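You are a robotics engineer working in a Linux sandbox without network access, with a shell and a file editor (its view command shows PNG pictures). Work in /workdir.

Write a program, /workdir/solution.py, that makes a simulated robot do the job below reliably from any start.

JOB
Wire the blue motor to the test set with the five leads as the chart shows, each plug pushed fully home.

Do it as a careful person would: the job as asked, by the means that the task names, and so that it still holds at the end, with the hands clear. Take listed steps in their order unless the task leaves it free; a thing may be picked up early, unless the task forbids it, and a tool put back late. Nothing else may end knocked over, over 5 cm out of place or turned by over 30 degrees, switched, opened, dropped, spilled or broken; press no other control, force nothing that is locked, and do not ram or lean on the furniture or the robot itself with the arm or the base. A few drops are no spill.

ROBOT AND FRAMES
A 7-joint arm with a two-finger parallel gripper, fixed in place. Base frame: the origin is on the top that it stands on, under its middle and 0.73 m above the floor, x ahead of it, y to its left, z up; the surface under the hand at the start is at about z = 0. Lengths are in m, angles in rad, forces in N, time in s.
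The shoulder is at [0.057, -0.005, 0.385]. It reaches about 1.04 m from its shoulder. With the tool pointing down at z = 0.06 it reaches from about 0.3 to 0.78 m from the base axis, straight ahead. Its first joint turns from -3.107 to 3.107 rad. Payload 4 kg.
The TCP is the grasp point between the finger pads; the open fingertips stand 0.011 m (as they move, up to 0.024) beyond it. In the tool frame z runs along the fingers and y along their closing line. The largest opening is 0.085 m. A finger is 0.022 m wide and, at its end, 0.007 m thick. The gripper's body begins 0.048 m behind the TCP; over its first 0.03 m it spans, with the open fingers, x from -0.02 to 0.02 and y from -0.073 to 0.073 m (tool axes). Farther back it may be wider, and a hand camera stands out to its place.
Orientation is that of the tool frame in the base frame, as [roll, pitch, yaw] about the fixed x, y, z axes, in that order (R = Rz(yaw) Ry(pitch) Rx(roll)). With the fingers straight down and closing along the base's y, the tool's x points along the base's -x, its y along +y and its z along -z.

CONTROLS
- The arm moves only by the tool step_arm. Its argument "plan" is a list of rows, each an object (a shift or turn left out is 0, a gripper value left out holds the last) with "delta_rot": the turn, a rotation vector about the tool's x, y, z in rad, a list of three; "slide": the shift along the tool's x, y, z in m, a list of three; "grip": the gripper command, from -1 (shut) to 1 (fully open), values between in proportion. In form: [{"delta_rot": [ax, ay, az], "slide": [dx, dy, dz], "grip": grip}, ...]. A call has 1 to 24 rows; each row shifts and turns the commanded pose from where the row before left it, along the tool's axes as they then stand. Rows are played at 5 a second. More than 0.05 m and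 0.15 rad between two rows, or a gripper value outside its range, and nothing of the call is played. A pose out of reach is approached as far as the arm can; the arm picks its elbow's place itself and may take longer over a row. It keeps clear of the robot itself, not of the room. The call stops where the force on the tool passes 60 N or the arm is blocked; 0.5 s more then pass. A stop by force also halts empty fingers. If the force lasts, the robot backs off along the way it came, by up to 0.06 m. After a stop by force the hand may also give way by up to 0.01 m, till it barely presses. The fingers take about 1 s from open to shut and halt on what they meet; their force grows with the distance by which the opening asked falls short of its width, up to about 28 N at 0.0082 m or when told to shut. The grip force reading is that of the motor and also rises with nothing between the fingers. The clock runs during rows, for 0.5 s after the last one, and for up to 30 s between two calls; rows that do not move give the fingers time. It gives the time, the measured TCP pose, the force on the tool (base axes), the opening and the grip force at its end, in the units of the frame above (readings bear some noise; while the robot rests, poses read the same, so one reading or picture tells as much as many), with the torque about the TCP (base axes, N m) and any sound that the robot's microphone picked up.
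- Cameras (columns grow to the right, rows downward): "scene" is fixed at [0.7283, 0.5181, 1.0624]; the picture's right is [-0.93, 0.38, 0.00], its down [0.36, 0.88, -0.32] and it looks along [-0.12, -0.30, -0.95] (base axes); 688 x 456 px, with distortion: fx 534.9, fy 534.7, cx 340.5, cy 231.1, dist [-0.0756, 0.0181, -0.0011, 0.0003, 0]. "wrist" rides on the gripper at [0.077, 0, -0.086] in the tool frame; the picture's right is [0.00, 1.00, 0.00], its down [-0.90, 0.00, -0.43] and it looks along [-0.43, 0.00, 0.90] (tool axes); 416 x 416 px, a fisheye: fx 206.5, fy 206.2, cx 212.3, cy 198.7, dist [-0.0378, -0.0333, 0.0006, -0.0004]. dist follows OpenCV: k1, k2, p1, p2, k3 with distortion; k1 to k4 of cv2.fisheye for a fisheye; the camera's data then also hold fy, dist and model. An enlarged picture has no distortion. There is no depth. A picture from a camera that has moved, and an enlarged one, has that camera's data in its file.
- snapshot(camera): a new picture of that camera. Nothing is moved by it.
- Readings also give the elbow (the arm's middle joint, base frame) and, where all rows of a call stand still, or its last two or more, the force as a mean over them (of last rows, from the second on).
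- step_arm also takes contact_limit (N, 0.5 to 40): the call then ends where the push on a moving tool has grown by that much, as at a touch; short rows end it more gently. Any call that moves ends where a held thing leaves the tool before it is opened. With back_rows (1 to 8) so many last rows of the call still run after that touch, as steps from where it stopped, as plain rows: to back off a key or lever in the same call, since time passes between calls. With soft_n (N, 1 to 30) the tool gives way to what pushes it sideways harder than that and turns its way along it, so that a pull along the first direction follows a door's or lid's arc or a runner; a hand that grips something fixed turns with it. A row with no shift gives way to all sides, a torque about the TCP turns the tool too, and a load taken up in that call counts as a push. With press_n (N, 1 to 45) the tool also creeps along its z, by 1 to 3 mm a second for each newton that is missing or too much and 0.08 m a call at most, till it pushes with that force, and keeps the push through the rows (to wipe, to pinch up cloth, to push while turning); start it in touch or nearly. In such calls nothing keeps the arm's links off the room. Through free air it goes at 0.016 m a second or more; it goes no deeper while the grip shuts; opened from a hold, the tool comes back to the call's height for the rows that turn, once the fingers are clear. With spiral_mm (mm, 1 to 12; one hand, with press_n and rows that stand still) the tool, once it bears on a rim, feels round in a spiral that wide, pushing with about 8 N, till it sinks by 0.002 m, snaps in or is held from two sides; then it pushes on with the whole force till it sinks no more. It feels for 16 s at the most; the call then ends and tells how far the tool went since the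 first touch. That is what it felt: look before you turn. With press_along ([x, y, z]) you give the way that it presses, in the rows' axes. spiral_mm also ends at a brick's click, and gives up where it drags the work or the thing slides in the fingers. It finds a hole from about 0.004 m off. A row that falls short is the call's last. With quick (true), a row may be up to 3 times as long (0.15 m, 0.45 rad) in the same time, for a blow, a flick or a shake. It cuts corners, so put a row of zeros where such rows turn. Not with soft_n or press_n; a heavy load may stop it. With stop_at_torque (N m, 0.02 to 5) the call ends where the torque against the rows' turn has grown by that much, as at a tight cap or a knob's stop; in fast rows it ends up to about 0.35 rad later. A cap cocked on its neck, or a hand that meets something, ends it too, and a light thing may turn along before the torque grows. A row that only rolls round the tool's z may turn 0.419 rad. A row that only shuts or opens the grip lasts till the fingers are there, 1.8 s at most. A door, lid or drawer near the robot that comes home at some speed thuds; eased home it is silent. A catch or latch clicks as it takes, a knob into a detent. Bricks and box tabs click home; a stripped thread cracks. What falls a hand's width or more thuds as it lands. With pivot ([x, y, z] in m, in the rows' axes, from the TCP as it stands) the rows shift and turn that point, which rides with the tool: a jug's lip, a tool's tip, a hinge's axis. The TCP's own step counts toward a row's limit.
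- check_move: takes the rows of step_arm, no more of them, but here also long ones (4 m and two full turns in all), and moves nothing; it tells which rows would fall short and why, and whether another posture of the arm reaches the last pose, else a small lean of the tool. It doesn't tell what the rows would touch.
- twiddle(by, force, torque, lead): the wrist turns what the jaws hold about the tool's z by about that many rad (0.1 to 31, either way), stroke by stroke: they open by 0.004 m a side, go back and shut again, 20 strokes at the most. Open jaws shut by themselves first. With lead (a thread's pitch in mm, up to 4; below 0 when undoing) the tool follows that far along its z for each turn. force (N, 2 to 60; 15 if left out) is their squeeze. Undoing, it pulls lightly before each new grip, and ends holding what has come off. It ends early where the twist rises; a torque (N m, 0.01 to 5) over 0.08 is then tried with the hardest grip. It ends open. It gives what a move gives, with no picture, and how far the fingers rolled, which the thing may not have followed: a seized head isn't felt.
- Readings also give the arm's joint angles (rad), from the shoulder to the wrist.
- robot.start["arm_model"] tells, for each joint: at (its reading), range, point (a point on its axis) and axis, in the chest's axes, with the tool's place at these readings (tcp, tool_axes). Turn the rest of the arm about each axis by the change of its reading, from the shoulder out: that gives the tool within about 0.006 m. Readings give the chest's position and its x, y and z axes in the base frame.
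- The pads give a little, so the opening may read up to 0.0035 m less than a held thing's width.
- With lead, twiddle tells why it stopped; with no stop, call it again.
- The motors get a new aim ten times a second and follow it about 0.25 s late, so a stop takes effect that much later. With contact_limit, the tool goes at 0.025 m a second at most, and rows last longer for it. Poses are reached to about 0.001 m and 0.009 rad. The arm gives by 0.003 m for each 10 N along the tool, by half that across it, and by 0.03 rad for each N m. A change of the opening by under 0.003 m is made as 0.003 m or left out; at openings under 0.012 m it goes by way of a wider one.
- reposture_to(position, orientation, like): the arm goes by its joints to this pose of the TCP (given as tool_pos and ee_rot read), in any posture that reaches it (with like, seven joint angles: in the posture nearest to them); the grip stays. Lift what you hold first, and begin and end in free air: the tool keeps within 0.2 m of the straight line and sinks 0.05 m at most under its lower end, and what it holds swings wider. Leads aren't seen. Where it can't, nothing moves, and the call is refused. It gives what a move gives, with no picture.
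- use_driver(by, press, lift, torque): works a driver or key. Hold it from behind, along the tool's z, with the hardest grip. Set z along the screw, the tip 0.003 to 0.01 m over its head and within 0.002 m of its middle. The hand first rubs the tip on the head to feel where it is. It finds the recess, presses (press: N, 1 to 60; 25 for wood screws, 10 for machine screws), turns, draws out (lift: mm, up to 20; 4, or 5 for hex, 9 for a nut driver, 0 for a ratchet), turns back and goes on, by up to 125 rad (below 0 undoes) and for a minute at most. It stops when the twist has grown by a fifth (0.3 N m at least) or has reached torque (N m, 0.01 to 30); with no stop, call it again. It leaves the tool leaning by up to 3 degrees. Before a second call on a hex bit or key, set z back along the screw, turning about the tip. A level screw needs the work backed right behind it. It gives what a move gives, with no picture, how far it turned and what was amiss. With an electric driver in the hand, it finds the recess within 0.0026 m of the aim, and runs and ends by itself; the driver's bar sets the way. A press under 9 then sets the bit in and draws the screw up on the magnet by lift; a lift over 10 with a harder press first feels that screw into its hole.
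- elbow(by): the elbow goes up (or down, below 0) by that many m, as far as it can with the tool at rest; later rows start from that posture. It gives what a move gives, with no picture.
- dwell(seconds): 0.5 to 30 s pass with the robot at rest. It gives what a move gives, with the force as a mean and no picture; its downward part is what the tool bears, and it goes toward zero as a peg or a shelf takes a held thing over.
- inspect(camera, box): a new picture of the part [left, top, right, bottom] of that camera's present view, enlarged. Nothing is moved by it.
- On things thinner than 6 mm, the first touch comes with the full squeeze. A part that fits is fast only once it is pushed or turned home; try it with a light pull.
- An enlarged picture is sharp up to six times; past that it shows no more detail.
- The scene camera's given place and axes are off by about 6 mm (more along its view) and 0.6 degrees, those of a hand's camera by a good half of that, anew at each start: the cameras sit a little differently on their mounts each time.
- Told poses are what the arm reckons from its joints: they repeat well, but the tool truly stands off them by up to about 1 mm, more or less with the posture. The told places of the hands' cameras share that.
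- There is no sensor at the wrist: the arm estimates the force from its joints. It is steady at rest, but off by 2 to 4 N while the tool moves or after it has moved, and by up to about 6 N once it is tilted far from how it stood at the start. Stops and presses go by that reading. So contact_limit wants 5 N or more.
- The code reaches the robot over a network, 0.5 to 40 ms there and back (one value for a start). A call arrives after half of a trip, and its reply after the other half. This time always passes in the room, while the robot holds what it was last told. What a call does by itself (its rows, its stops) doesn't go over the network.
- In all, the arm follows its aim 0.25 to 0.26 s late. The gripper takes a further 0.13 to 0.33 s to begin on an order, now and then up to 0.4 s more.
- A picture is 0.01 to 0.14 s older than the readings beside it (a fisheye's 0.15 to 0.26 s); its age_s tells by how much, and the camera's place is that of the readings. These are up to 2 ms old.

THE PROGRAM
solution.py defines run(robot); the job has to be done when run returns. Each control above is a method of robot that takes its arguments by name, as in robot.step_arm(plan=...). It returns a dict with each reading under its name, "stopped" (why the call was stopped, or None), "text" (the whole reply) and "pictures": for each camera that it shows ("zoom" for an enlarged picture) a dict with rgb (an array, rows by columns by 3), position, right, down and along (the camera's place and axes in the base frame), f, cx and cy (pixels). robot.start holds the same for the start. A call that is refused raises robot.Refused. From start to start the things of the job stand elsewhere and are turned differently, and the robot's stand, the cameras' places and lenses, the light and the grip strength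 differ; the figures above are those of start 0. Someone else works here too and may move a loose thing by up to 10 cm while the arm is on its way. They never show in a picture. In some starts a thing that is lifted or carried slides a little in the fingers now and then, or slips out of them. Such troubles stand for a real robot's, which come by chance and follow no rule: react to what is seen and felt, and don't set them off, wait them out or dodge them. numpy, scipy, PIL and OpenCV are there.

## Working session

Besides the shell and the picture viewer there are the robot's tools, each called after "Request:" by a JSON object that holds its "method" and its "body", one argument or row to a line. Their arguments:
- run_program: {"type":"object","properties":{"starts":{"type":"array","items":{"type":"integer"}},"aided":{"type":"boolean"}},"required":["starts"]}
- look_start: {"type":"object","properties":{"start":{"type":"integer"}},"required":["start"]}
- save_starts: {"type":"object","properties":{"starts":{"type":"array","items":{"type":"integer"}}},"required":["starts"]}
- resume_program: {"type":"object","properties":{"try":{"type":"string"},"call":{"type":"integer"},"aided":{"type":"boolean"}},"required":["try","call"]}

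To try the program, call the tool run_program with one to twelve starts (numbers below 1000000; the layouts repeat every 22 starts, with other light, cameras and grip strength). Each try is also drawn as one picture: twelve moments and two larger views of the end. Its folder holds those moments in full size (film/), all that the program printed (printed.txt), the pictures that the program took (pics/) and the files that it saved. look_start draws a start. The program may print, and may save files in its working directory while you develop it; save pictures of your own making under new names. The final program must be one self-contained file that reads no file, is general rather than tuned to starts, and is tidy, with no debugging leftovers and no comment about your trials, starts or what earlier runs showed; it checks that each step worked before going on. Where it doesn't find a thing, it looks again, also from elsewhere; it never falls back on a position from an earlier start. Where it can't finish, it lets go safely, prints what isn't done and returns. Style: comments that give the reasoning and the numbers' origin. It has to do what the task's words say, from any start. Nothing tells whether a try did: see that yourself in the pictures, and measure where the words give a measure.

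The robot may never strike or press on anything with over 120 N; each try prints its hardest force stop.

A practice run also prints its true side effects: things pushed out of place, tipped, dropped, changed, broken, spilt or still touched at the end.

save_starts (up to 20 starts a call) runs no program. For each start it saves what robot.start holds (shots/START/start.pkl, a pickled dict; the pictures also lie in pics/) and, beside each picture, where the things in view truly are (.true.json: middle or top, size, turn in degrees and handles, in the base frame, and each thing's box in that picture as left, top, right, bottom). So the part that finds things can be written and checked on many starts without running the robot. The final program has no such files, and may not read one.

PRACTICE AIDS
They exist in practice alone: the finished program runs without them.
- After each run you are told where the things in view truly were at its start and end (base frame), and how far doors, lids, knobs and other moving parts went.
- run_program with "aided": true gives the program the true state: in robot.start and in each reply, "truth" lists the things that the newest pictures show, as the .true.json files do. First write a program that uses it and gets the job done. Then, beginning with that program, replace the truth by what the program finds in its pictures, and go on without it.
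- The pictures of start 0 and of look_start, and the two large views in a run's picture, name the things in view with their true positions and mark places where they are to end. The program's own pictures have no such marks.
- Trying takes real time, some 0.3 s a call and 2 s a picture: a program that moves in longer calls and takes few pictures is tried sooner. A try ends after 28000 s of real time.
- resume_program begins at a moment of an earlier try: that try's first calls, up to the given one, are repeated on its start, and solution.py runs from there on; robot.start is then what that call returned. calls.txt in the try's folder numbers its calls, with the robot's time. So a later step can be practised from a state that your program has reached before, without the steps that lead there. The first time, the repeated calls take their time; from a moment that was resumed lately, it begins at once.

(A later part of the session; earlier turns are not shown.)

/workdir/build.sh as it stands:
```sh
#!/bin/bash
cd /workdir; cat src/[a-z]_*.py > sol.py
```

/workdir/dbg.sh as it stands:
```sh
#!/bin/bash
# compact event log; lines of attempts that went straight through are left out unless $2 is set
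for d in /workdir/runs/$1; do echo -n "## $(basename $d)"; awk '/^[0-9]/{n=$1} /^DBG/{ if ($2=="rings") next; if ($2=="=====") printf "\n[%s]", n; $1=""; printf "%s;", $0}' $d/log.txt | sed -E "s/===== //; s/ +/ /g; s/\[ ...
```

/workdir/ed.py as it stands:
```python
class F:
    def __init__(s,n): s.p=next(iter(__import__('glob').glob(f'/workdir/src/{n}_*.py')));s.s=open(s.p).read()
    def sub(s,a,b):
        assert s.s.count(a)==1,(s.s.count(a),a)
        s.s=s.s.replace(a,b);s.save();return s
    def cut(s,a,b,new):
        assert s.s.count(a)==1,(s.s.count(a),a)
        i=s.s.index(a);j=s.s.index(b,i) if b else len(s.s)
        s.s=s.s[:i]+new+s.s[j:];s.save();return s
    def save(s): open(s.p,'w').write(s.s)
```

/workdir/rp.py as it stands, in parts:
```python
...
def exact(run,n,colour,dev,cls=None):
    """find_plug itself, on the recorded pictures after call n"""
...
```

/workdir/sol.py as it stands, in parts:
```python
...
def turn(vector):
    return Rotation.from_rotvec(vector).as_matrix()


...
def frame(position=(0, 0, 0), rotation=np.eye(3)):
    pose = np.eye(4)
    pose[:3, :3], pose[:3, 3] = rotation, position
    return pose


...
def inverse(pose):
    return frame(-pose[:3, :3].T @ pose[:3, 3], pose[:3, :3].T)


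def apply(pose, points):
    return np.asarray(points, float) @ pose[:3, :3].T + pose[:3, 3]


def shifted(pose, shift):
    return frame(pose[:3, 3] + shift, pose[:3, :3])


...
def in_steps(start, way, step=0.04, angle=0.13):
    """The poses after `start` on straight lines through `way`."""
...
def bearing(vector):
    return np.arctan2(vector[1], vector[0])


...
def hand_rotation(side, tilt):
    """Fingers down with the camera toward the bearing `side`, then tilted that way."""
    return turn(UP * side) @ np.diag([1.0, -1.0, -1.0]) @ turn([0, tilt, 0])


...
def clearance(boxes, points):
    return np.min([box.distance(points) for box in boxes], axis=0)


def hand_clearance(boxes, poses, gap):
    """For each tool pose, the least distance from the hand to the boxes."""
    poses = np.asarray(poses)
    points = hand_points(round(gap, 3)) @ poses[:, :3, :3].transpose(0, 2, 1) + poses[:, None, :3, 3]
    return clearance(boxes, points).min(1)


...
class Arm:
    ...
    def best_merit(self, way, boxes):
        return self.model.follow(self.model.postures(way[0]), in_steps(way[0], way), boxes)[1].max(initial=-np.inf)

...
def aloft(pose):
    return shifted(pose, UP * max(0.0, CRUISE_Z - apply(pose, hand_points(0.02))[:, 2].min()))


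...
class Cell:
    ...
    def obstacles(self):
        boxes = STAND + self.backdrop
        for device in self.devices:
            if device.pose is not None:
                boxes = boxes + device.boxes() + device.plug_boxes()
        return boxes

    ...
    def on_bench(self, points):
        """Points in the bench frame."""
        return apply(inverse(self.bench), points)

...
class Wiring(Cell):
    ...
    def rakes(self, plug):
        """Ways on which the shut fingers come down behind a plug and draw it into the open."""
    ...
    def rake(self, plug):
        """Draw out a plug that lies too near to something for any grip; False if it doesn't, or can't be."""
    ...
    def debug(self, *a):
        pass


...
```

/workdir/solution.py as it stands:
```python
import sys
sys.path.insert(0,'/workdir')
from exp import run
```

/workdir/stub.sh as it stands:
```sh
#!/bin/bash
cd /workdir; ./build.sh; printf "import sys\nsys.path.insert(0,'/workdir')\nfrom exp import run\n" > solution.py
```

```bash
cd /workdir && cat > t.py <<'E'
from ed import F
e=F('e')
e.cut('    def rakes(self, plug):','    def rake(self','''    def rakes(self, plug):
        """Ways on which the shut fingers come down behind a plug and draw it into the open."""
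        def openness(points):
            # Inside a radius of 0.33 m the arm has to fold too tightly for most grips.
            return clearance(boxes, points) + 0.5 * np.minimum(np.linalg.norm(points, axis=-1), 0.33)

        boxes = self.obstacles()
        towards = bearing(self.bench[:3, 1]) + rad(np.arange(0, 360, 20))
        outs = np.c_[np.cos(towards), np.sin(towards), np.zeros(len(towards))]
        corners = np.array([(x, y, TIP_Z) for x in (-PAD_HALF, PAD_HALF) for y in (-PAD_THICK, PAD_THICK)])
        # The hand shows its narrow side to what is in the way.  It draws the plug's middle
        # away from that, or else its front a longer way along it.
        for back, stroke, sides in ((0.02, 0.035, (180, 0)), (0.006, 0.065, (90, -90))):
            point = apply(plug.pose, (0, 0, -back)) * (1, 1, 0)
            gain = openness(point + stroke * outs) - openness(point)
            # A lean takes the hand off the obstacle, and a slant adds reach.
            for slant, i, lean, side, behind in itertools.product(
                    rad([0, 12, -12, 25, -25, 40, -40]), [i for i in np.argsort(-gain)[:5] if gain[i] > 0.015],
                    rad([0, 15, 30]), rad(sides), (0.01, 0.013, 0.017, 0.022)):
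                rotation = turn(outs[i] * slant) @ turn(np.cross(UP, outs[i]) * lean) @ hand_rotation(towards[i] + side, 0)
                tips = corners @ rotation.T
                lead = tips @ (0.1 * outs[i] - UP)
                corner = tips[lead > lead.max() - 0.001].mean(0)        # the lowest of the leading edge
                start = frame(point - behind * outs[i] - corner, rotation)
                way = [aloft(start), shifted(start, UP * 0.02), start, shifted(start, outs[i] * (behind + stroke))]
                if (hand_clearance(boxes, [start], 0.0).min() > 0.003
                        and hand_clearance(plug.boxes(), in_steps(way[1], way[2:3], step=0.004), 0.0).min() > 0.0015
                        and hand_clearance(boxes, in_steps(way[0], way, step=0.015), 0.0).min() > 0.003):
                    yield way

''')
E
python t.py; ./stub.sh; cat > t3.py <<'E'
from fake import *
np.set_printoptions(precision=2)
c,plug=exact('030_start30',586,'red',0);B=c.obstacles()+[BENCH];m=c.arm.model
t=time.time();R=list(c.rakes(plug));print(len(R),time.time()-t)
for w in R[:8]: print(round(c.arm.best_merit(w,B),2),w[2][:3,2],w[2][:3,0],(w[3]-w[2])[:3,3])
for run,n,col,dev in (('030_start54',127,'black',1),('030_start76',128,'black',1)):
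    c,plug=exact(run,n,col,dev);B=c.obstacles()+[BENCH];R=list(c.rakes(plug));print(run,c.on_bench(plug.middle),apply(inverse(c.test_set.pose),plug.middle),len(R),[float(round(c.arm.best_merit(w,B),2)) for w in R[:20]])
E
python t3.py
```

```text
3 6.310899972915649
-inf [ 0.4  -0.14 -0.91] [ 0.85 -0.31  0.42] [0.03 0.08 0.  ]
-inf [ 0.4  -0.14 -0.91] [ 0.85 -0.31  0.42] [0.03 0.08 0.  ]
-inf [ 0.3  -0.38 -0.88] [ 0.85 -0.31  0.42] [0.03 0.08 0.  ]
030_start54 [ 0.13 -0.19  0.01] [ 0.13  0.1  -0.06] 78 [-inf, -inf, -inf, -inf, -inf, -inf, -inf, -inf, -inf, -inf, -inf, -inf, -inf, -inf, -inf, -inf, -inf, -inf, -inf, -inf]
030_start76 [ 0.12 -0.19  0.01] [ 0.13  0.11 -0.06] 80 [-inf, -inf, -inf, -inf, -inf, -inf, -inf, -inf, -inf, -inf, -inf, -inf, -inf, -inf, -inf, -inf, -inf, -inf, -inf, -inf]
```

```bash
cd /workdir && cat > t3.py <<'E'
from fake import *
np.set_printoptions(precision=3)
c,plug=exact('030_start30',586,'red',0);B=c.obstacles()+[BENCH];m=c.arm.model;boxes=c.obstacles()
towards = bearing(c.bench[:3, 1]) + rad(np.arange(0, 360, 20))
outs = np.c_[np.cos(towards), np.sin(towards), np.zeros(len(towards))]
corners = np.array([(x, y, TIP_Z) for x in (-PAD_HALF, PAD_HALF) for y in (-PAD_THICK, PAD_THICK)])
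body = apply(plug.pose, (0, 0, -0.006)) * (1, 1, 0);res=[]
for i,slant,lean,side,behind in itertools.product((0,1,2,17),(0,12,-12),(15,30,40),(90,-90,60,-120,120,-60),(.017,.022,.027)):
        rotation = turn(outs[i] * rad(slant)) @ turn(np.cross(UP, outs[i]) * rad(lean)) @ hand_rotation(towards[i] + rad(side), 0)
        tips = corners @ rotation.T;lead = tips @ (0.1 * outs[i] - UP);corner = tips[lead > lead.max() - 0.001].mean(0)
        start = frame(body - behind * outs[i] - corner, rotation)
        way = [aloft(start), shifted(start, UP * 0.02), start, shifted(start, outs[i] * (behind + .065))]
        if hand_clearance(boxes,[start],0.).min()<0: continue
        a=hand_clearance(plug.boxes(), in_steps(way[1], way[2:3], step=0.004), 0.0).min()
        if a<.001: continue
        P=in_steps(way[0], way, step=0.015);bs=[hand_clearance([b],P,0.).min() for b in boxes]
        if min(bs)>0: res.append((i,slant,lean,side,behind,round(a*1000),round(min(bs)*1000),int(np.argmin(bs)),float(round(c.arm.best_merit(way,B),2))))
print(len(res));print(*[r for r in res if r[-1]>0],sep='\n')
E
python t3.py
```

```text
19
(0, 0, 30, 90, 0.022, 4, 0, 6, 0.66)
(0, 0, 30, -90, 0.022, 4, 1, 4, 0.66)
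(0, 0, 40, 90, 0.022, 2, 3, 8, 1.0)
(0, 0, 40, 90, 0.027, 2, 2, 8, 0.98)
(0, 0, 40, -90, 0.022, 2, 3, 8, 1.0)
(0, 0, 40, -90, 0.027, 2, 2, 8, 0.98)
(0, 0, 40, 120, 0.027, 2, 1, 8, 0.93)
(0, 0, 40, -60, 0.027, 2, 1, 8, 0.93)
(0, -12, 30, 60, 0.017, 1, 3, 8, 0.39)
(0, -12, 30, -60, 0.022, 2, 4, 8, 0.3)
(0, -12, 30, -60, 0.027, 5, 4, 8, 0.26)
(0, -12, 40, -60, 0.022, 1, 9, 8, 0.73)
(0, -12, 40, -60, 0.027, 3, 5, 8, 0.68)
(1, 12, 40, -90, 0.027, 3, 0, 8, 0.91)
(17, -12, 30, -60, 0.022, 1, 4, 5, 0.64)
(17, -12, 30, -60, 0.027, 5, 3, 5, 0.6)
(17, -12, 40, 120, 0.027, 2, 1, 0, 1.0)
(17, -12, 40, -60, 0.027, 2, 9, 5, 1.0)
```

```bash
cd /workdir && cat > t.py <<'E'
from ed import F
e=F('e')
e.sub("(0.006, 0.065, (90, -90))","(0.006, 0.065, (90, -90, 60, -60))")
e.sub("rad([0, 15, 30]), rad(sides), (0.01, 0.013, 0.017, 0.022)):","rad([0, 15, 30, 40]), rad(sides), (0.01, 0.013, 0.017, 0.022, 0.027)):")
e.sub('''                self.debug("rear", np.degrees(rearing).round()) if rearing else None
''','''                self.debug(*(("rear", np.degrees(rearing).round()) if rearing else ("rings",)))
''')
E
python t.py; ./stub.sh; cat > t3.py <<'E'
from fake import *
np.set_printoptions(precision=2)
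c,plug=exact('030_start30',586,'red',0);B=c.obstacles()+[BENCH];m=c.arm.model
t=time.time();R=list(c.rakes(plug));print(len(R),time.time()-t)
for w in R[:5]: print(round(c.arm.best_merit(w,B),2),w[2][:3,2],w[2][:3,0],(w[3]-w[2])[:3,3])
E
python t3.py; sed -i 's/ if (\$2=="rings") next;/ if ($2=="rings" || $2=="pressed" \&\& $5==1) next;/' dbg.sh
```

```text
18 17.618227243423462
1.0 [ 0.   -0.64 -0.77] [-1. -0. -0.] [-0.    0.09  0.  ]
1.0 [ 0.   -0.64 -0.77] [ 1.  0. -0.] [-0.    0.09  0.  ]
0.3 [ 0.18 -0.5  -0.85] [ 0.9   0.43 -0.06] [-0.    0.09  0.  ]
0.26 [ 0.18 -0.5  -0.85] [ 0.9   0.43 -0.06] [-0.    0.09  0.  ]
0.68 [ 0.16 -0.64 -0.75] [ 0.91  0.38 -0.13] [-0.    0.09  0.  ]
```

Request:
{"method": "run_program", "body": {
  "starts": [76,54,30,52,74,97,59,27,94,98],
  "aided": true
}}

```text
start 76: the program ran to its end; ended at 1084 s after 739 calls; force stops 0; side effects: none; picture: runs/032_start76/film.png
truly, at the start (base frame, m): red test lead middle [0.62, 0.329, 0.004]; red plug middle [0.927, 0.304, 0.006], turned 81.0 degrees; red plug middle [0.315, 0.371, 0.006], turned 69.0 degrees; black test lead middle [0.481, 0.227, 0.002]; black plug middle [0.786, 0.277, 0.006], turned 70.0 degrees; black plug middle [0.175, 0.176, 0.006], turned 80.0 degrees; yellow test lead middle [0.491, 0.432, 0.002]; yellow plug middle [0.801, 0.436, 0.006], turned 63.0 degrees; yellow plug middle [0.182, 0.428, 0.006], turned 58.0 degrees; blue test lead middle [0.552, 0.35, 0.002]; blue plug middle [0.858, 0.371, 0.006], turned -87.0 degrees; blue plug middle [0.244, 0.338, 0.006], turned 66.0 degrees; green test lead middle [0.451, 0.333, 0.004]; green plug middle [0.754, 0.386, 0.007], turned -169.0 degrees; green plug middle [0.146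, 0.29, 0.006], turned 96.0 degrees; blue motor middle [0.376, 0.194, 0.069], turned -175.0 degrees
truly, at the end (base frame, m): red test lead middle [0.561, 0.26, 0.098]; red plug middle [0.737, 0.202, 0.081], turned 99.0 degrees; red plug middle [0.422, 0.186, 0.149], turned -130.0 degrees; black test lead middle [0.514, 0.263, 0.092]; black plug middle [0.697, 0.196, 0.081], turned 98.0 degrees; black plug middle [0.361, 0.216, 0.149], turned -84.0 degrees; yellow test lead middle [0.541, 0.274, 0.098]; yellow plug middle [0.658, 0.191, 0.081], turned 98.0 degrees; yellow plug middle [0.399, 0.22, 0.149], turned -84.0 degrees; blue test lead middle [0.481, 0.26, 0.093]; blue plug middle [0.618, 0.185, 0.081], turned 98.0 degrees; blue plug middle [0.384, 0.182, 0.149], turned -91.0 degrees; green test lead middle [0.468, 0.267, 0.11]; green plug middle [0.578, 0.18, 0.081], turned 113.0 degrees; green plug middle [0.346, 0.179, 0.149], turned -84.0 degrees; motor test set middle [0.663, 0.153, 0.035], turned -172.0 degrees

start 54: the program ran to its end; ended at 995 s after 713 calls; force stops 0; side effects: none; picture: runs/032_start54/film.png
truly, at the start (base frame, m): red test lead middle [0.62, 0.329, 0.004]; red plug middle [0.927, 0.304, 0.006], turned 81.0 degrees; red plug middle [0.315, 0.371, 0.006], turned 69.0 degrees; black test lead middle [0.481, 0.227, 0.002]; black plug middle [0.786, 0.277, 0.006], turned 70.0 degrees; black plug middle [0.175, 0.176, 0.006], turned 80.0 degrees; yellow test lead middle [0.491, 0.432, 0.002]; yellow plug middle [0.801, 0.436, 0.006], turned 63.0 degrees; yellow plug middle [0.182, 0.428, 0.006], turned 58.0 degrees; blue test lead middle [0.552, 0.35, 0.002]; blue plug middle [0.858,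 0.371, 0.006], turned -87.0 degrees; blue plug middle [0.244, 0.338, 0.006], turned 66.0 degrees; green test lead middle [0.451, 0.333, 0.004]; green plug middle [0.754, 0.386, 0.007], turned -169.0 degrees; green plug middle [0.146, 0.29, 0.006], turned 96.0 degrees; blue motor middle [0.376, 0.194, 0.069], turned -175.0 degrees
truly, at the end (base frame, m): red test lead middle [0.558, 0.255, 0.116]; red plug middle [0.737, 0.202, 0.081], turned -37.0 degrees; red plug middle [0.423, 0.184, 0.149], turned 53.0 degrees; black test lead middle [0.513, 0.26, 0.094]; black plug middle [0.697, 0.197, 0.081], turned 96.0 degrees; black plug middle [0.361, 0.211, 0.149], turned -81.0 degrees; yellow test lead middle [0.515, 0.275, 0.092]; yellow plug middle [0.658, 0.191, 0.081], turned 98.0 degrees; yellow plug middle [0.399, 0.216, 0.149], turned -82.0 degrees; blue test lead middle [0.486, 0.255, 0.094]; blue plug middle [0.618, 0.185, 0.081], turned 114.0 degrees; blue plug middle [0.385, 0.178, 0.149], turned -127.0 degrees; green test lead middle [0.469, 0.268, 0.117]; green plug middle [0.579, 0.18, 0.081], turned 114.0 degrees; green plug middle [0.347, 0.173, 0.149], turned -66.0 degrees; motor test set middle [0.663, 0.153, 0.035], turned -172.0 degrees

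start 30: the program ran to its end; ended at 1697 s after 1135 calls; force stops 0; side effects: none; picture: runs/032_start30/film.png
truly, at the start (base frame, m): red test lead middle [0.519, 0.247, 0.003]; red plug middle [0.828, 0.26, 0.006], turned 86.0 degrees; red plug middle [0.212, 0.265, 0.007], turned 164.0 degrees; black test lead middle [0.538, 0.164, 0.003]; black plug middle [0.847, 0.159, 0.006], turned 82.0 degrees; black plug middle [0.229, 0.167, 0.006], turned 9.0 degrees; yellow test lead middle [0.603, 0.323, 0.002]; yellow plug middle [0.912, 0.314, 0.006], turned 61.0 degrees; yellow plug middle [0.293, 0.331, 0.006], turned 56.0 degrees; blue test lead middle [0.494, 0.182, 0.002]; blue plug middle [0.796, 0.214, 0.006], turned 94.0 degrees; blue plug middle [0.192, 0.136, 0.006], turned -80.0 degrees; green test lead middle [0.413, 0.256, 0.003]; green plug middle [0.717, 0.293, 0.006], turned 96.0 degrees; green plug middle [0.108, 0.235, 0.006], turned 94.0 degrees; wiring chart middle [0.605, -0.193, 0.133], turned -173.0 degrees
truly, at the end (base frame, m): red test lead middle [0.352, 0.252, 0.013]; red plug middle [0.189, 0.265, 0.008], turned 17.0 degrees; red plug middle [0.419, 0.236, 0.007], turned 120.0 degrees; black test lead middle [0.489, 0.124, 0.093]; black plug middle [0.687, 0.09, 0.081], turned 131.0 degrees; black plug middle [0.358, 0.092, 0.149], turned 5.0 degrees; yellow test lead middle [0.526, 0.16, 0.094]; yellow plug middle [0.648, 0.081, 0.081], turned 104.0 degrees; yellow plug middle [0.396, 0.095, 0.149], turned -130.0 degrees; blue test lead middle [0.482, 0.144, 0.093]; blue plug middle [0.609, 0.072, 0.081], turned 117.0 degrees; blue plug middle [0.38, 0.058, 0.149], turned -129.0 degrees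; green test lead middle [0.452, 0.142, 0.099]; green plug middle [0.57, 0.062, 0.081], turned 117.0 degrees; green plug middle [0.342, 0.055, 0.149], turned -86.0 degrees; blue motor middle [0.379, 0.075, 0.069], turned -175.0 degrees

start 52: the program ran to its end; ended at 1208 s after 827 calls; force stops 0; side effects: none; picture: runs/032_start52/film.png
truly, at the start (base frame, m): red test lead middle [0.519, 0.247, 0.003]; red plug middle [0.828, 0.26, 0.006], turned 86.0 degrees; red plug middle [0.212, 0.265, 0.007], turned 164.0 degrees; black test lead middle [0.538, 0.164, 0.003]; black plug middle [0.847, 0.159, 0.006], turned 82.0 degrees; black plug middle [0.229, 0.167, 0.006], turned 9.0 degrees; yellow test lead middle [0.603, 0.323, 0.002]; yellow plug middle [0.912, 0.314, 0.006], turned 61.0 degrees; yellow plug middle [0.293, 0.331, 0.006], turned 56.0 degrees; blue test lead middle [0.494, 0.182, 0.002]; blue plug middle [0.796, 0.215, 0.006], turned 94.0 degrees; blue plug middle [0.192, 0.136, 0.006], turned -80.0 degrees; green test lead middle [0.413, 0.256, 0.003]; green plug middle [0.717, 0.294, 0.006], turned 96.0 degrees; green plug middle [0.108, 0.235, 0.006], turned 94.0 degrees; wiring chart middle [0.605, -0.193, 0.133], turned -173.0 degrees
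truly, at the end (base frame, m): red test lead middle [0.551, 0.132, 0.15]; red plug middle [0.726, 0.1, 0.081], turned 89.0 degrees; red plug middle [0.418, 0.061, 0.149], turned -156.0 degrees; black test lead middle [0.552, 0.148, 0.108]; black plug middle [0.687, 0.091, 0.081], turned 16.0 degrees; black plug middle [0.358, 0.092, 0.149], turned -175.0 degrees; yellow test lead middle [0.533, 0.169, 0.101]; yellow plug middle [0.648, 0.081, 0.081], turned 74.0 degrees; yellow plug middle [0.396, 0.096, 0.149], turned -130.0 degrees; blue test lead middle [0.467, 0.156, 0.117]; blue plug middle [0.609, 0.072, 0.081], turned 119.0 degrees; blue plug middle [0.38, 0.058, 0.149], turned -130.0 degrees; green test lead middle [0.466, 0.125, 0.164]; green plug middle [0.57, 0.063, 0.081], turned 132.0 degrees; green plug middle [0.342, 0.055, 0.149], turned -84.0 degrees; motor test set middle [0.657, 0.044, 0.035], turned -167.0 degrees

start 74: the program ran to its end; ended at 1306 s after 830 calls; force stops 0; side effects: none; picture: runs/032_start74/film.png
truly, at the start (base frame, m): red test lead middle [0.519, 0.247, 0.003]; red plug middle [0.828, 0.26, 0.006], turned 86.0 degrees; red plug middle [0.212, 0.265, 0.007], turned 164.0 degrees; black test lead middle [0.538, 0.164, 0.003]; black plug middle [0.847, 0.159, 0.006], turned 82.0 degrees; black plug middle [0.229, 0.167, 0.006], turned 9.0 degrees; yellow test lead middle [0.603, 0.323, 0.002]; yellow plug middle [0.912, 0.314, 0.006], turned 61.0 degrees; yellow plug middle [0.293, 0.331, 0.006], turned 56.0 degrees; blue test lead middle [0.494, 0.182, 0.002]; blue plug middle [0.796, 0.214, 0.006], turned 94.0 degrees; blue plug middle [0.192, 0.136, 0.006], turned -80.0 degrees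; green test lead middle [0.413, 0.256, 0.003]; green plug middle [0.717, 0.293, 0.006], turned 96.0 degrees; green plug middle [0.108, 0.235, 0.006], turned 94.0 degrees; motor test set middle [0.657, 0.044, 0.035], turned -167.0 degrees
truly, at the end (base frame, m): red test lead middle [0.522, 0.119, 0.13]; red plug middle [0.726, 0.1, 0.081], turned 134.0 degrees; red plug middle [0.418, 0.061, 0.149], turned 105.0 degrees; black test lead middle [0.507, 0.145, 0.09]; black plug middle [0.687, 0.09, 0.081], turned 103.0 degrees; black plug middle [0.358, 0.092, 0.149], turned -86.0 degrees; yellow test lead middle [0.515, 0.159, 0.087]; yellow plug middle [0.648, 0.081, 0.081], turned 104.0 degrees; yellow plug middle [0.396, 0.095, 0.149], turned -130.0 degrees; blue test lead middle [0.48, 0.139, 0.096]; blue plug middle [0.609, 0.072, 0.081], turned 117.0 degrees; blue plug middle [0.38, 0.058, 0.149], turned -130.0 degrees; green test lead middle [0.408, 0.142, 0.115]; green plug middle [0.57, 0.062, 0.081], turned 132.0 degrees; green plug middle [0.342, 0.055, 0.149], turned -80.0 degrees; motor test set middle [0.657, 0.044, 0.035], turned -167.0 degrees

start 97: the program ran to its end; ended at 996 s after 678 calls; force stops 0; side effects: none; picture: runs/032_start97/film.png
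truly, at the start (base frame, m): red test lead middle [0.548, 0.294, 0.002]; red plug middle [0.858, 0.288, 0.006], turned 48.0 degrees; red plug middle [0.239, 0.299, 0.006], turned 36.0 degrees; black test lead middle [0.523, 0.232, 0.002]; black plug middle [0.833, 0.229, 0.006], turned 60.0 degrees; black plug middle [0.214, 0.235, 0.006], turned 70.0 degrees; yellow test lead middle [0.554, 0.379, 0.002]; yellow plug middle [0.863, 0.383, 0.006], turned 63.0 degrees; yellow plug middle [0.244, 0.374, 0.006], turned 59.0 degrees; blue test lead middle [0.435, 0.279, 0.002]; blue plug middle [0.744, 0.275, 0.006], turned 57.0 degrees; blue plug middle [0.125, 0.281, 0.006], turned 75.0 degrees; green test lead middle [0.439, 0.328, 0.002]; green plug middle [0.749, 0.325, 0.006], turned 76.0 degrees; green plug middle [0.13, 0.329, 0.006], turned 78.0 degrees; blue motor middle [0.38, 0.135, 0.069], turned -165.0 degrees
truly, at the end (base frame, m): red test lead middle [0.554, 0.23, 0.119]; red plug middle [0.736, 0.178, 0.081], turned 93.0 degrees; red plug middle [0.421, 0.128, 0.149], turned -75.0 degrees; black test lead middle [0.503, 0.224, 0.114]; black plug middle [0.696, 0.176, 0.081], turned 93.0 degrees; black plug middle [0.357, 0.149, 0.149], turned -76.0 degrees; yellow test lead middle [0.509, 0.248, 0.105]; yellow plug middle [0.656, 0.173, 0.081], turned 92.0 degrees; yellow plug middle [0.394, 0.158, 0.149], turned -75.0 degrees; blue test lead middle [0.475, 0.097, 0.097]; blue plug middle [0.617, 0.171, 0.081], turned 94.0 degrees; blue plug middle [0.384, 0.119, 0.149], turned -76.0 degrees; green test lead middle [0.453, 0.095, 0.106]; green plug middle [0.577, 0.168, 0.081], turned 93.0 degrees; green plug middle [0.348, 0.109, 0.149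], turned -60.0 degrees; motor test set middle [0.659, 0.135, 0.035], turned -177.0 degrees

start 59: the program ran to its end; ended at 1478 s after 920 calls; force stops 0; side effects: none; picture: runs/032_start59/film.png
truly, at the start (base frame, m): red test lead middle [0.605, 0.305, 0.002]; red plug middle [0.914, 0.29, 0.006], turned 55.0 degrees; red plug middle [0.295, 0.32, 0.006], turned 44.0 degrees; black test lead middle [0.512, 0.173, 0.002]; black plug middle [0.813, 0.231, 0.006], turned 92.0 degrees; black plug middle [0.212, 0.106, 0.006], turned 102.0 degrees; yellow test lead middle [0.498, 0.389, 0.002]; yellow plug middle [0.808, 0.39, 0.006], turned 63.0 degrees; yellow plug middle [0.189, 0.388, 0.006], turned 58.0 degrees; blue test lead middle [0.448, 0.287, 0.002]; blue plug middle [0.755, 0.262, 0.006], turned -30.0 degrees; blue plug middle [0.139, 0.288, 0.006], turned 78.0 degrees; green test lead middle [0.489, 0.344, 0.002]; green plug middle [0.798, 0.344, 0.006], turned 77.0 degrees; green plug middle [0.179, 0.343, 0.006], turned 78.0 degrees; blue motor middle [0.384, 0.135, 0.069], turned -178.0 degrees
truly, at the end (base frame, m): red test lead middle [0.575, 0.201, 0.112]; red plug middle [0.749, 0.158, 0.081], turned 4.0 degrees; red plug middle [0.423, 0.122, 0.149], turned 49.0 degrees; black test lead middle [0.515, 0.207, 0.108]; black plug middle [0.708, 0.156, 0.081], turned 93.0 degrees; black plug middle [0.364, 0.154, 0.149], turned -85.0 degrees; yellow test lead middle [0.508, 0.223, 0.105]; yellow plug middle [0.669, 0.154, 0.081], turned 93.0 degrees; yellow plug middle [0.401, 0.156, 0.149], turned -85.0 degrees; blue test lead middle [0.502, 0.217, 0.097]; blue plug middle [0.629, 0.152, 0.081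], turned 93.0 degrees; blue plug middle [0.385, 0.119, 0.149], turned -85.0 degrees; green test lead middle [0.446, 0.212, 0.102]; green plug middle [0.589, 0.149, 0.081], turned 93.0 degrees; green plug middle [0.347, 0.117, 0.149], turned -85.0 degrees; motor test set middle [0.671, 0.116, 0.035], turned -177.0 degrees

start 27: the program ran to its end; ended at 919 s after 631 calls; force stops 0; side effects: none; picture: runs/032_start27/film.png
truly, at the start (base frame, m): red test lead middle [0.601, -0.034, 0.003]; red plug middle [0.81, -0.262, 0.006], turned -60.0 degrees; red plug middle [0.395, 0.198, 0.007], turned 127.0 degrees; black test lead middle [0.489, -0.033, 0.003]; black plug middle [0.718, -0.24, 0.006], turned 42.0 degrees; black plug middle [0.263, 0.178, 0.006], turned -126.0 degrees; yellow test lead middle [0.672, -0.024, 0.002]; yellow plug middle [0.869, -0.263, 0.006], turned 22.0 degrees; yellow plug middle [0.474, 0.213, 0.006], turned -4.0 degrees; blue test lead middle [0.581, -0.128, 0.002]; blue plug middle [0.769, -0.365, 0.006], turned -73.0 degrees; blue plug middle [0.407, 0.115, 0.006], turned 44.0 degrees; green test lead middle [0.546, 0.054, 0.002]; green plug middle [0.788, -0.139, 0.007], turned 145.0 degrees; green plug middle [0.312, 0.255, 0.006], turned 39.0 degrees; blue motor middle [0.344, -0.05, 0.069], turned 144.0 degrees
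truly, at the end (base frame, m): red test lead middle [0.519, -0.115, 0.115]; red plug middle [0.616, -0.291, 0.081], turned 114.0 degrees; red plug middle [0.365, -0.087, 0.149], turned -141.0 degrees; black test lead middle [0.487, -0.082, 0.111]; black plug middle [0.591, -0.259, 0.081], turned 38.0 degrees; black plug middle [0.34, -0.024, 0.149], turned -111.0 degrees; yellow test lead middle [0.511, -0.079, 0.092]; yellow plug middle [0.566, -0.228, 0.081], turned 24.0 degrees; yellow plug middle [0.371, -0.046, 0.149], turned -126.0 degrees; blue test lead middle [0.487, -0.073, 0.094]; blue plug middle [0.541, -0.196, 0.081], turned 39.0 degrees; blue plug middle [0.334, -0.064, 0.149], turned -156.0 degrees; green test lead middle [0.437, -0.031, 0.097]; green plug middle [0.516, -0.165, 0.081], turned 54.0 degrees; green plug middle [0.304, -0.042, 0.149], turned -81.0 degrees; motor test set middle [0.536, -0.251, 0.035], turned 128.0 degrees

start 94: the program ran to its end; ended at 1193 s after 804 calls; force stops 0; side effects: none; picture: runs/032_start94/film.png
truly, at the start (base frame, m): red test lead middle [0.563, 0.249, 0.008]; red plug middle [0.871, 0.229, 0.006], turned 90.0 degrees; red plug middle [0.255, 0.264, 0.006], turned -87.0 degrees; black test lead middle [0.627, 0.254, 0.005]; black plug middle [0.935, 0.282, 0.006], turned 90.0 degrees; black plug middle [0.322, 0.199, 0.007], turned -81.0 degrees; yellow test lead middle [0.557, 0.323, 0.002]; yellow plug middle [0.866, 0.308, 0.006], turned 61.0 degrees; yellow plug middle [0.248, 0.337, 0.006], turned 47.0 degrees; blue test lead middle [0.465, 0.235, 0.002]; blue plug middle [0.772, 0.222, 0.006], turned 104.0 degrees; blue plug middle [0.158, 0.247, 0.006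], turned 88.0 degrees; green test lead middle [0.433, 0.294, 0.002]; green plug middle [0.742, 0.295, 0.006], turned 78.0 degrees; green plug middle [0.123, 0.292, 0.006], turned 79.0 degrees; motor test set middle [0.638, 0.072, 0.035], turned 173.0 degrees
truly, at the end (base frame, m): red test lead middle [0.551, 0.159, 0.119]; red plug middle [0.723, 0.1, 0.081], turned -52.0 degrees; red plug middle [0.401, 0.074, 0.149], turned 38.0 degrees; black test lead middle [0.502, 0.166, 0.105]; black plug middle [0.683, 0.105, 0.081], turned -52.0 degrees; black plug middle [0.348, 0.116, 0.149], turned 85.0 degrees; yellow test lead middle [0.499, 0.177, 0.093]; yellow plug middle [0.643, 0.11, 0.081], turned 83.0 degrees; yellow plug middle [0.386, 0.112, 0.149], turned -95.0 degrees; blue test lead middle [0.485, 0.173, 0.092]; blue plug middle [0.604, 0.115, 0.081], turned 83.0 degrees; blue plug middle [0.364, 0.078, 0.149], turned -81.0 degrees; green test lead middle [0.409, 0.176, 0.1]; green plug middle [0.564, 0.12, 0.081], turned 82.0 degrees; green plug middle [0.326, 0.082, 0.149], turned -80.0 degrees; motor test set middle [0.638, 0.072, 0.035], turned 173.0 degrees

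start 98: the program ran to its end; ended at 1127 s after 774 calls; force stops 0; side effects: none; picture: runs/032_start98/film.png
truly, at the start (base frame, m): red test lead middle [0.62, 0.329, 0.004]; red plug middle [0.927, 0.304, 0.006], turned 81.0 degrees; red plug middle [0.315, 0.371, 0.006], turned 69.0 degrees; black test lead middle [0.481, 0.227, 0.002]; black plug middle [0.786, 0.277, 0.006], turned 70.0 degrees; black plug middle [0.175, 0.176, 0.006], turned 80.0 degrees; yellow test lead middle [0.491, 0.432, 0.002]; yellow plug middle [0.801, 0.436, 0.006], turned 63.0 degrees; yellow plug middle [0.182, 0.428, 0.006], turned 58.0 degrees; blue test lead middle [0.552, 0.35, 0.002]; blue plug middle [0.858, 0.371, 0.006], turned -87.0 degrees; blue plug middle [0.244, 0.338, 0.006], turned 66.0 degrees; green test lead middle [0.451, 0.333, 0.004]; green plug middle [0.754, 0.386, 0.007], turned -169.0 degrees; green plug middle [0.146, 0.29, 0.006], turned 96.0 degrees; wiring chart middle [0.712, -0.078, 0.133], turned 177.0 degrees
truly, at the end (base frame, m): red test lead middle [0.564, 0.263, 0.108]; red plug middle [0.737, 0.202, 0.081], turned 98.0 degrees; red plug middle [0.422, 0.187, 0.149], turned -85.0 degrees; black test lead middle [0.513, 0.256, 0.091]; black plug middle [0.697, 0.196, 0.081], turned 97.0 degrees; black plug middle [0.361, 0.217, 0.149], turned -83.0 degrees; yellow test lead middle [0.512, 0.277, 0.094]; yellow plug middle [0.658, 0.191, 0.081], turned 99.0 degrees; yellow plug middle [0.399, 0.221, 0.149], turned -84.0 degrees; blue test lead middle [0.502, 0.269, 0.096]; blue plug middle [0.618, 0.185, 0.081], turned 98.0 degrees; blue plug middle [0.384, 0.183, 0.149], turned -85.0 degrees; green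 test lead middle [0.46, 0.267, 0.114]; green plug middle [0.578, 0.179, 0.081], turned 98.0 degrees; green plug middle [0.346, 0.18, 0.149], turned -85.0 degrees; motor test set middle [0.663, 0.153, 0.035], turned -172.0 degrees
```

```bash
cd /workdir; ls; wc -l src/*.py; cat dbg.sh final.sh stub.sh; ls tries 2>/dev/null | tail -20
```

```text
__pycache__
build.sh
close_eval.py
coll.py
dbg.sh
dev.py
ed.py
exp.py
fake.py
final.sh
hand.py
held_eval.py
held_set.py
ins.py
jumps.py
lay.py
lib.py
mont.py
ortho.py
ov.py
pics
pics.py
pin_eval.py
plan_test.py
rec.py
res.py
rough.py
rp.py
runs
shots
show.py
sol.py
solution.py
src
src_ctx7
src_ctx8
start0
stub.sh
sub.py
summ.py
sw.py
t.py
t2.py
t3.py
tops.py
trap.py
v
zs.py
   464 src/a_base.py
   215 src/b_see.py
   254 src/c_plugs.py
   255 src/d_job.py
   633 src/e_job.py
   134 src/f_job.py
  1955 total
#!/bin/bash
# compact event log; lines of attempts that went straight through are left out unless $2 is set
for d in /workdir/runs/$1; do echo -n "## $(basename $d)"; awk '/^[0-9]/{n=$1} /^DBG/{ if ($2=="rings" || $2=="pressed" && $5==1) next; if ($2=="=====") printf "\n[%s]", n; $1=""; printf "%s;", $0}' $d/log.txt | sed -E "s/===== //; s/ +/ /g; s/\[ /[/g; s/'//g; s/np.float64//g; s/, /,/g; s/test set/set/; s/; the commanded pose is now the measured one//; s/([^0-9])0\./\1./g; s/TROUBLE/!!/g; s/ nogrip [^;]*;//; s/rough \[[^]]*\] \[(\[[^]]*\]),\[[^]]*\],\[[^]]*\]\]/rough\1/; s/(over [^ ]* [^ ]*) \[[^]]*\]/\1/g; s/(circle [A-Za-z]* [^ ]*) \[[^]]*\]/\1/g; s/True/T/g; s/False/F/g" | { if [ -z "$2" ]; then grep -vE '^\[[0-9]+\] [a-z]+ [a-z]+;( rough[^;]*;( slip [^;]*;)+)? (norings; )?over [^;]*; hop [^;]*; push T [^;]*;$'; else cat; fi; }; done
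#!/bin/bash
# the program without its development hooks
cd /workdir; ./build.sh
python - <<'PY'
import re
s=open('sol.py').read()
s=s.replace("\n    def debug(self, *a):\n        pass\n","")
s=re.sub(r"(?m)^ *self\.debug\(.*\n","",s)
assert 'debug' not in s
compile(s,'solution.py','exec')
open('solution.py','w').write(s)
print(len(s.splitlines()),'lines')
PY
#!/bin/bash
cd /workdir; ./build.sh; printf "import sys\nsys.path.insert(0,'/workdir')\nfrom exp import run\n" > solution.py
```

```bash
cd /workdir; ./dbg.sh '032_start30' | sed -E 's/ stage[^;]*;//g' | cut -c1-260 | head -120
```

```text
## 032_start30
[85] black set; rough[.22,-.21]; slip 12.0; slip 1.3; over -16.7 .7; !! the plug has slid in the fingers;
[140] black set; rough[.15,-.13]; !! the fingers landed on something;
[278] yellow set; over 3.1 5.1; hop .2; hop -.1; hop 5.2; push T -12.5;
[385] green set; rear 25.0; over .0 5.1; hop 5.8; push T -11.4;
[646] red motor; !! the red plug is not where it was;
[682] red motor; !! the red plug is not where it was;
[710] red motor; !! the red plug is not where it was;
[737] red motor; !! the red plug is not where it was;
[765] red motor; !! the red plug is not where it was;
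[791] red motor; !! the red plug is not where it was;
[817] red motor; !! the red plug is not where it was; afresh; drawn T [-1.7,.6,-.5] .0127;
[870] red set; rough[-.31,-.14];
[910] red set; rough[-.25,-.13];
[949] red set; rough[-.24,-.13];
[988] red set; rough[-.23,-.13];
[1026] red set; rough[-.23,-.13];
[1063] red set; rough[-.22,-.13];
[1099] red set; rough[-.22,-.13];
[1135] red motor;
[1135] END 8 t 1697.3 real 1757;
```

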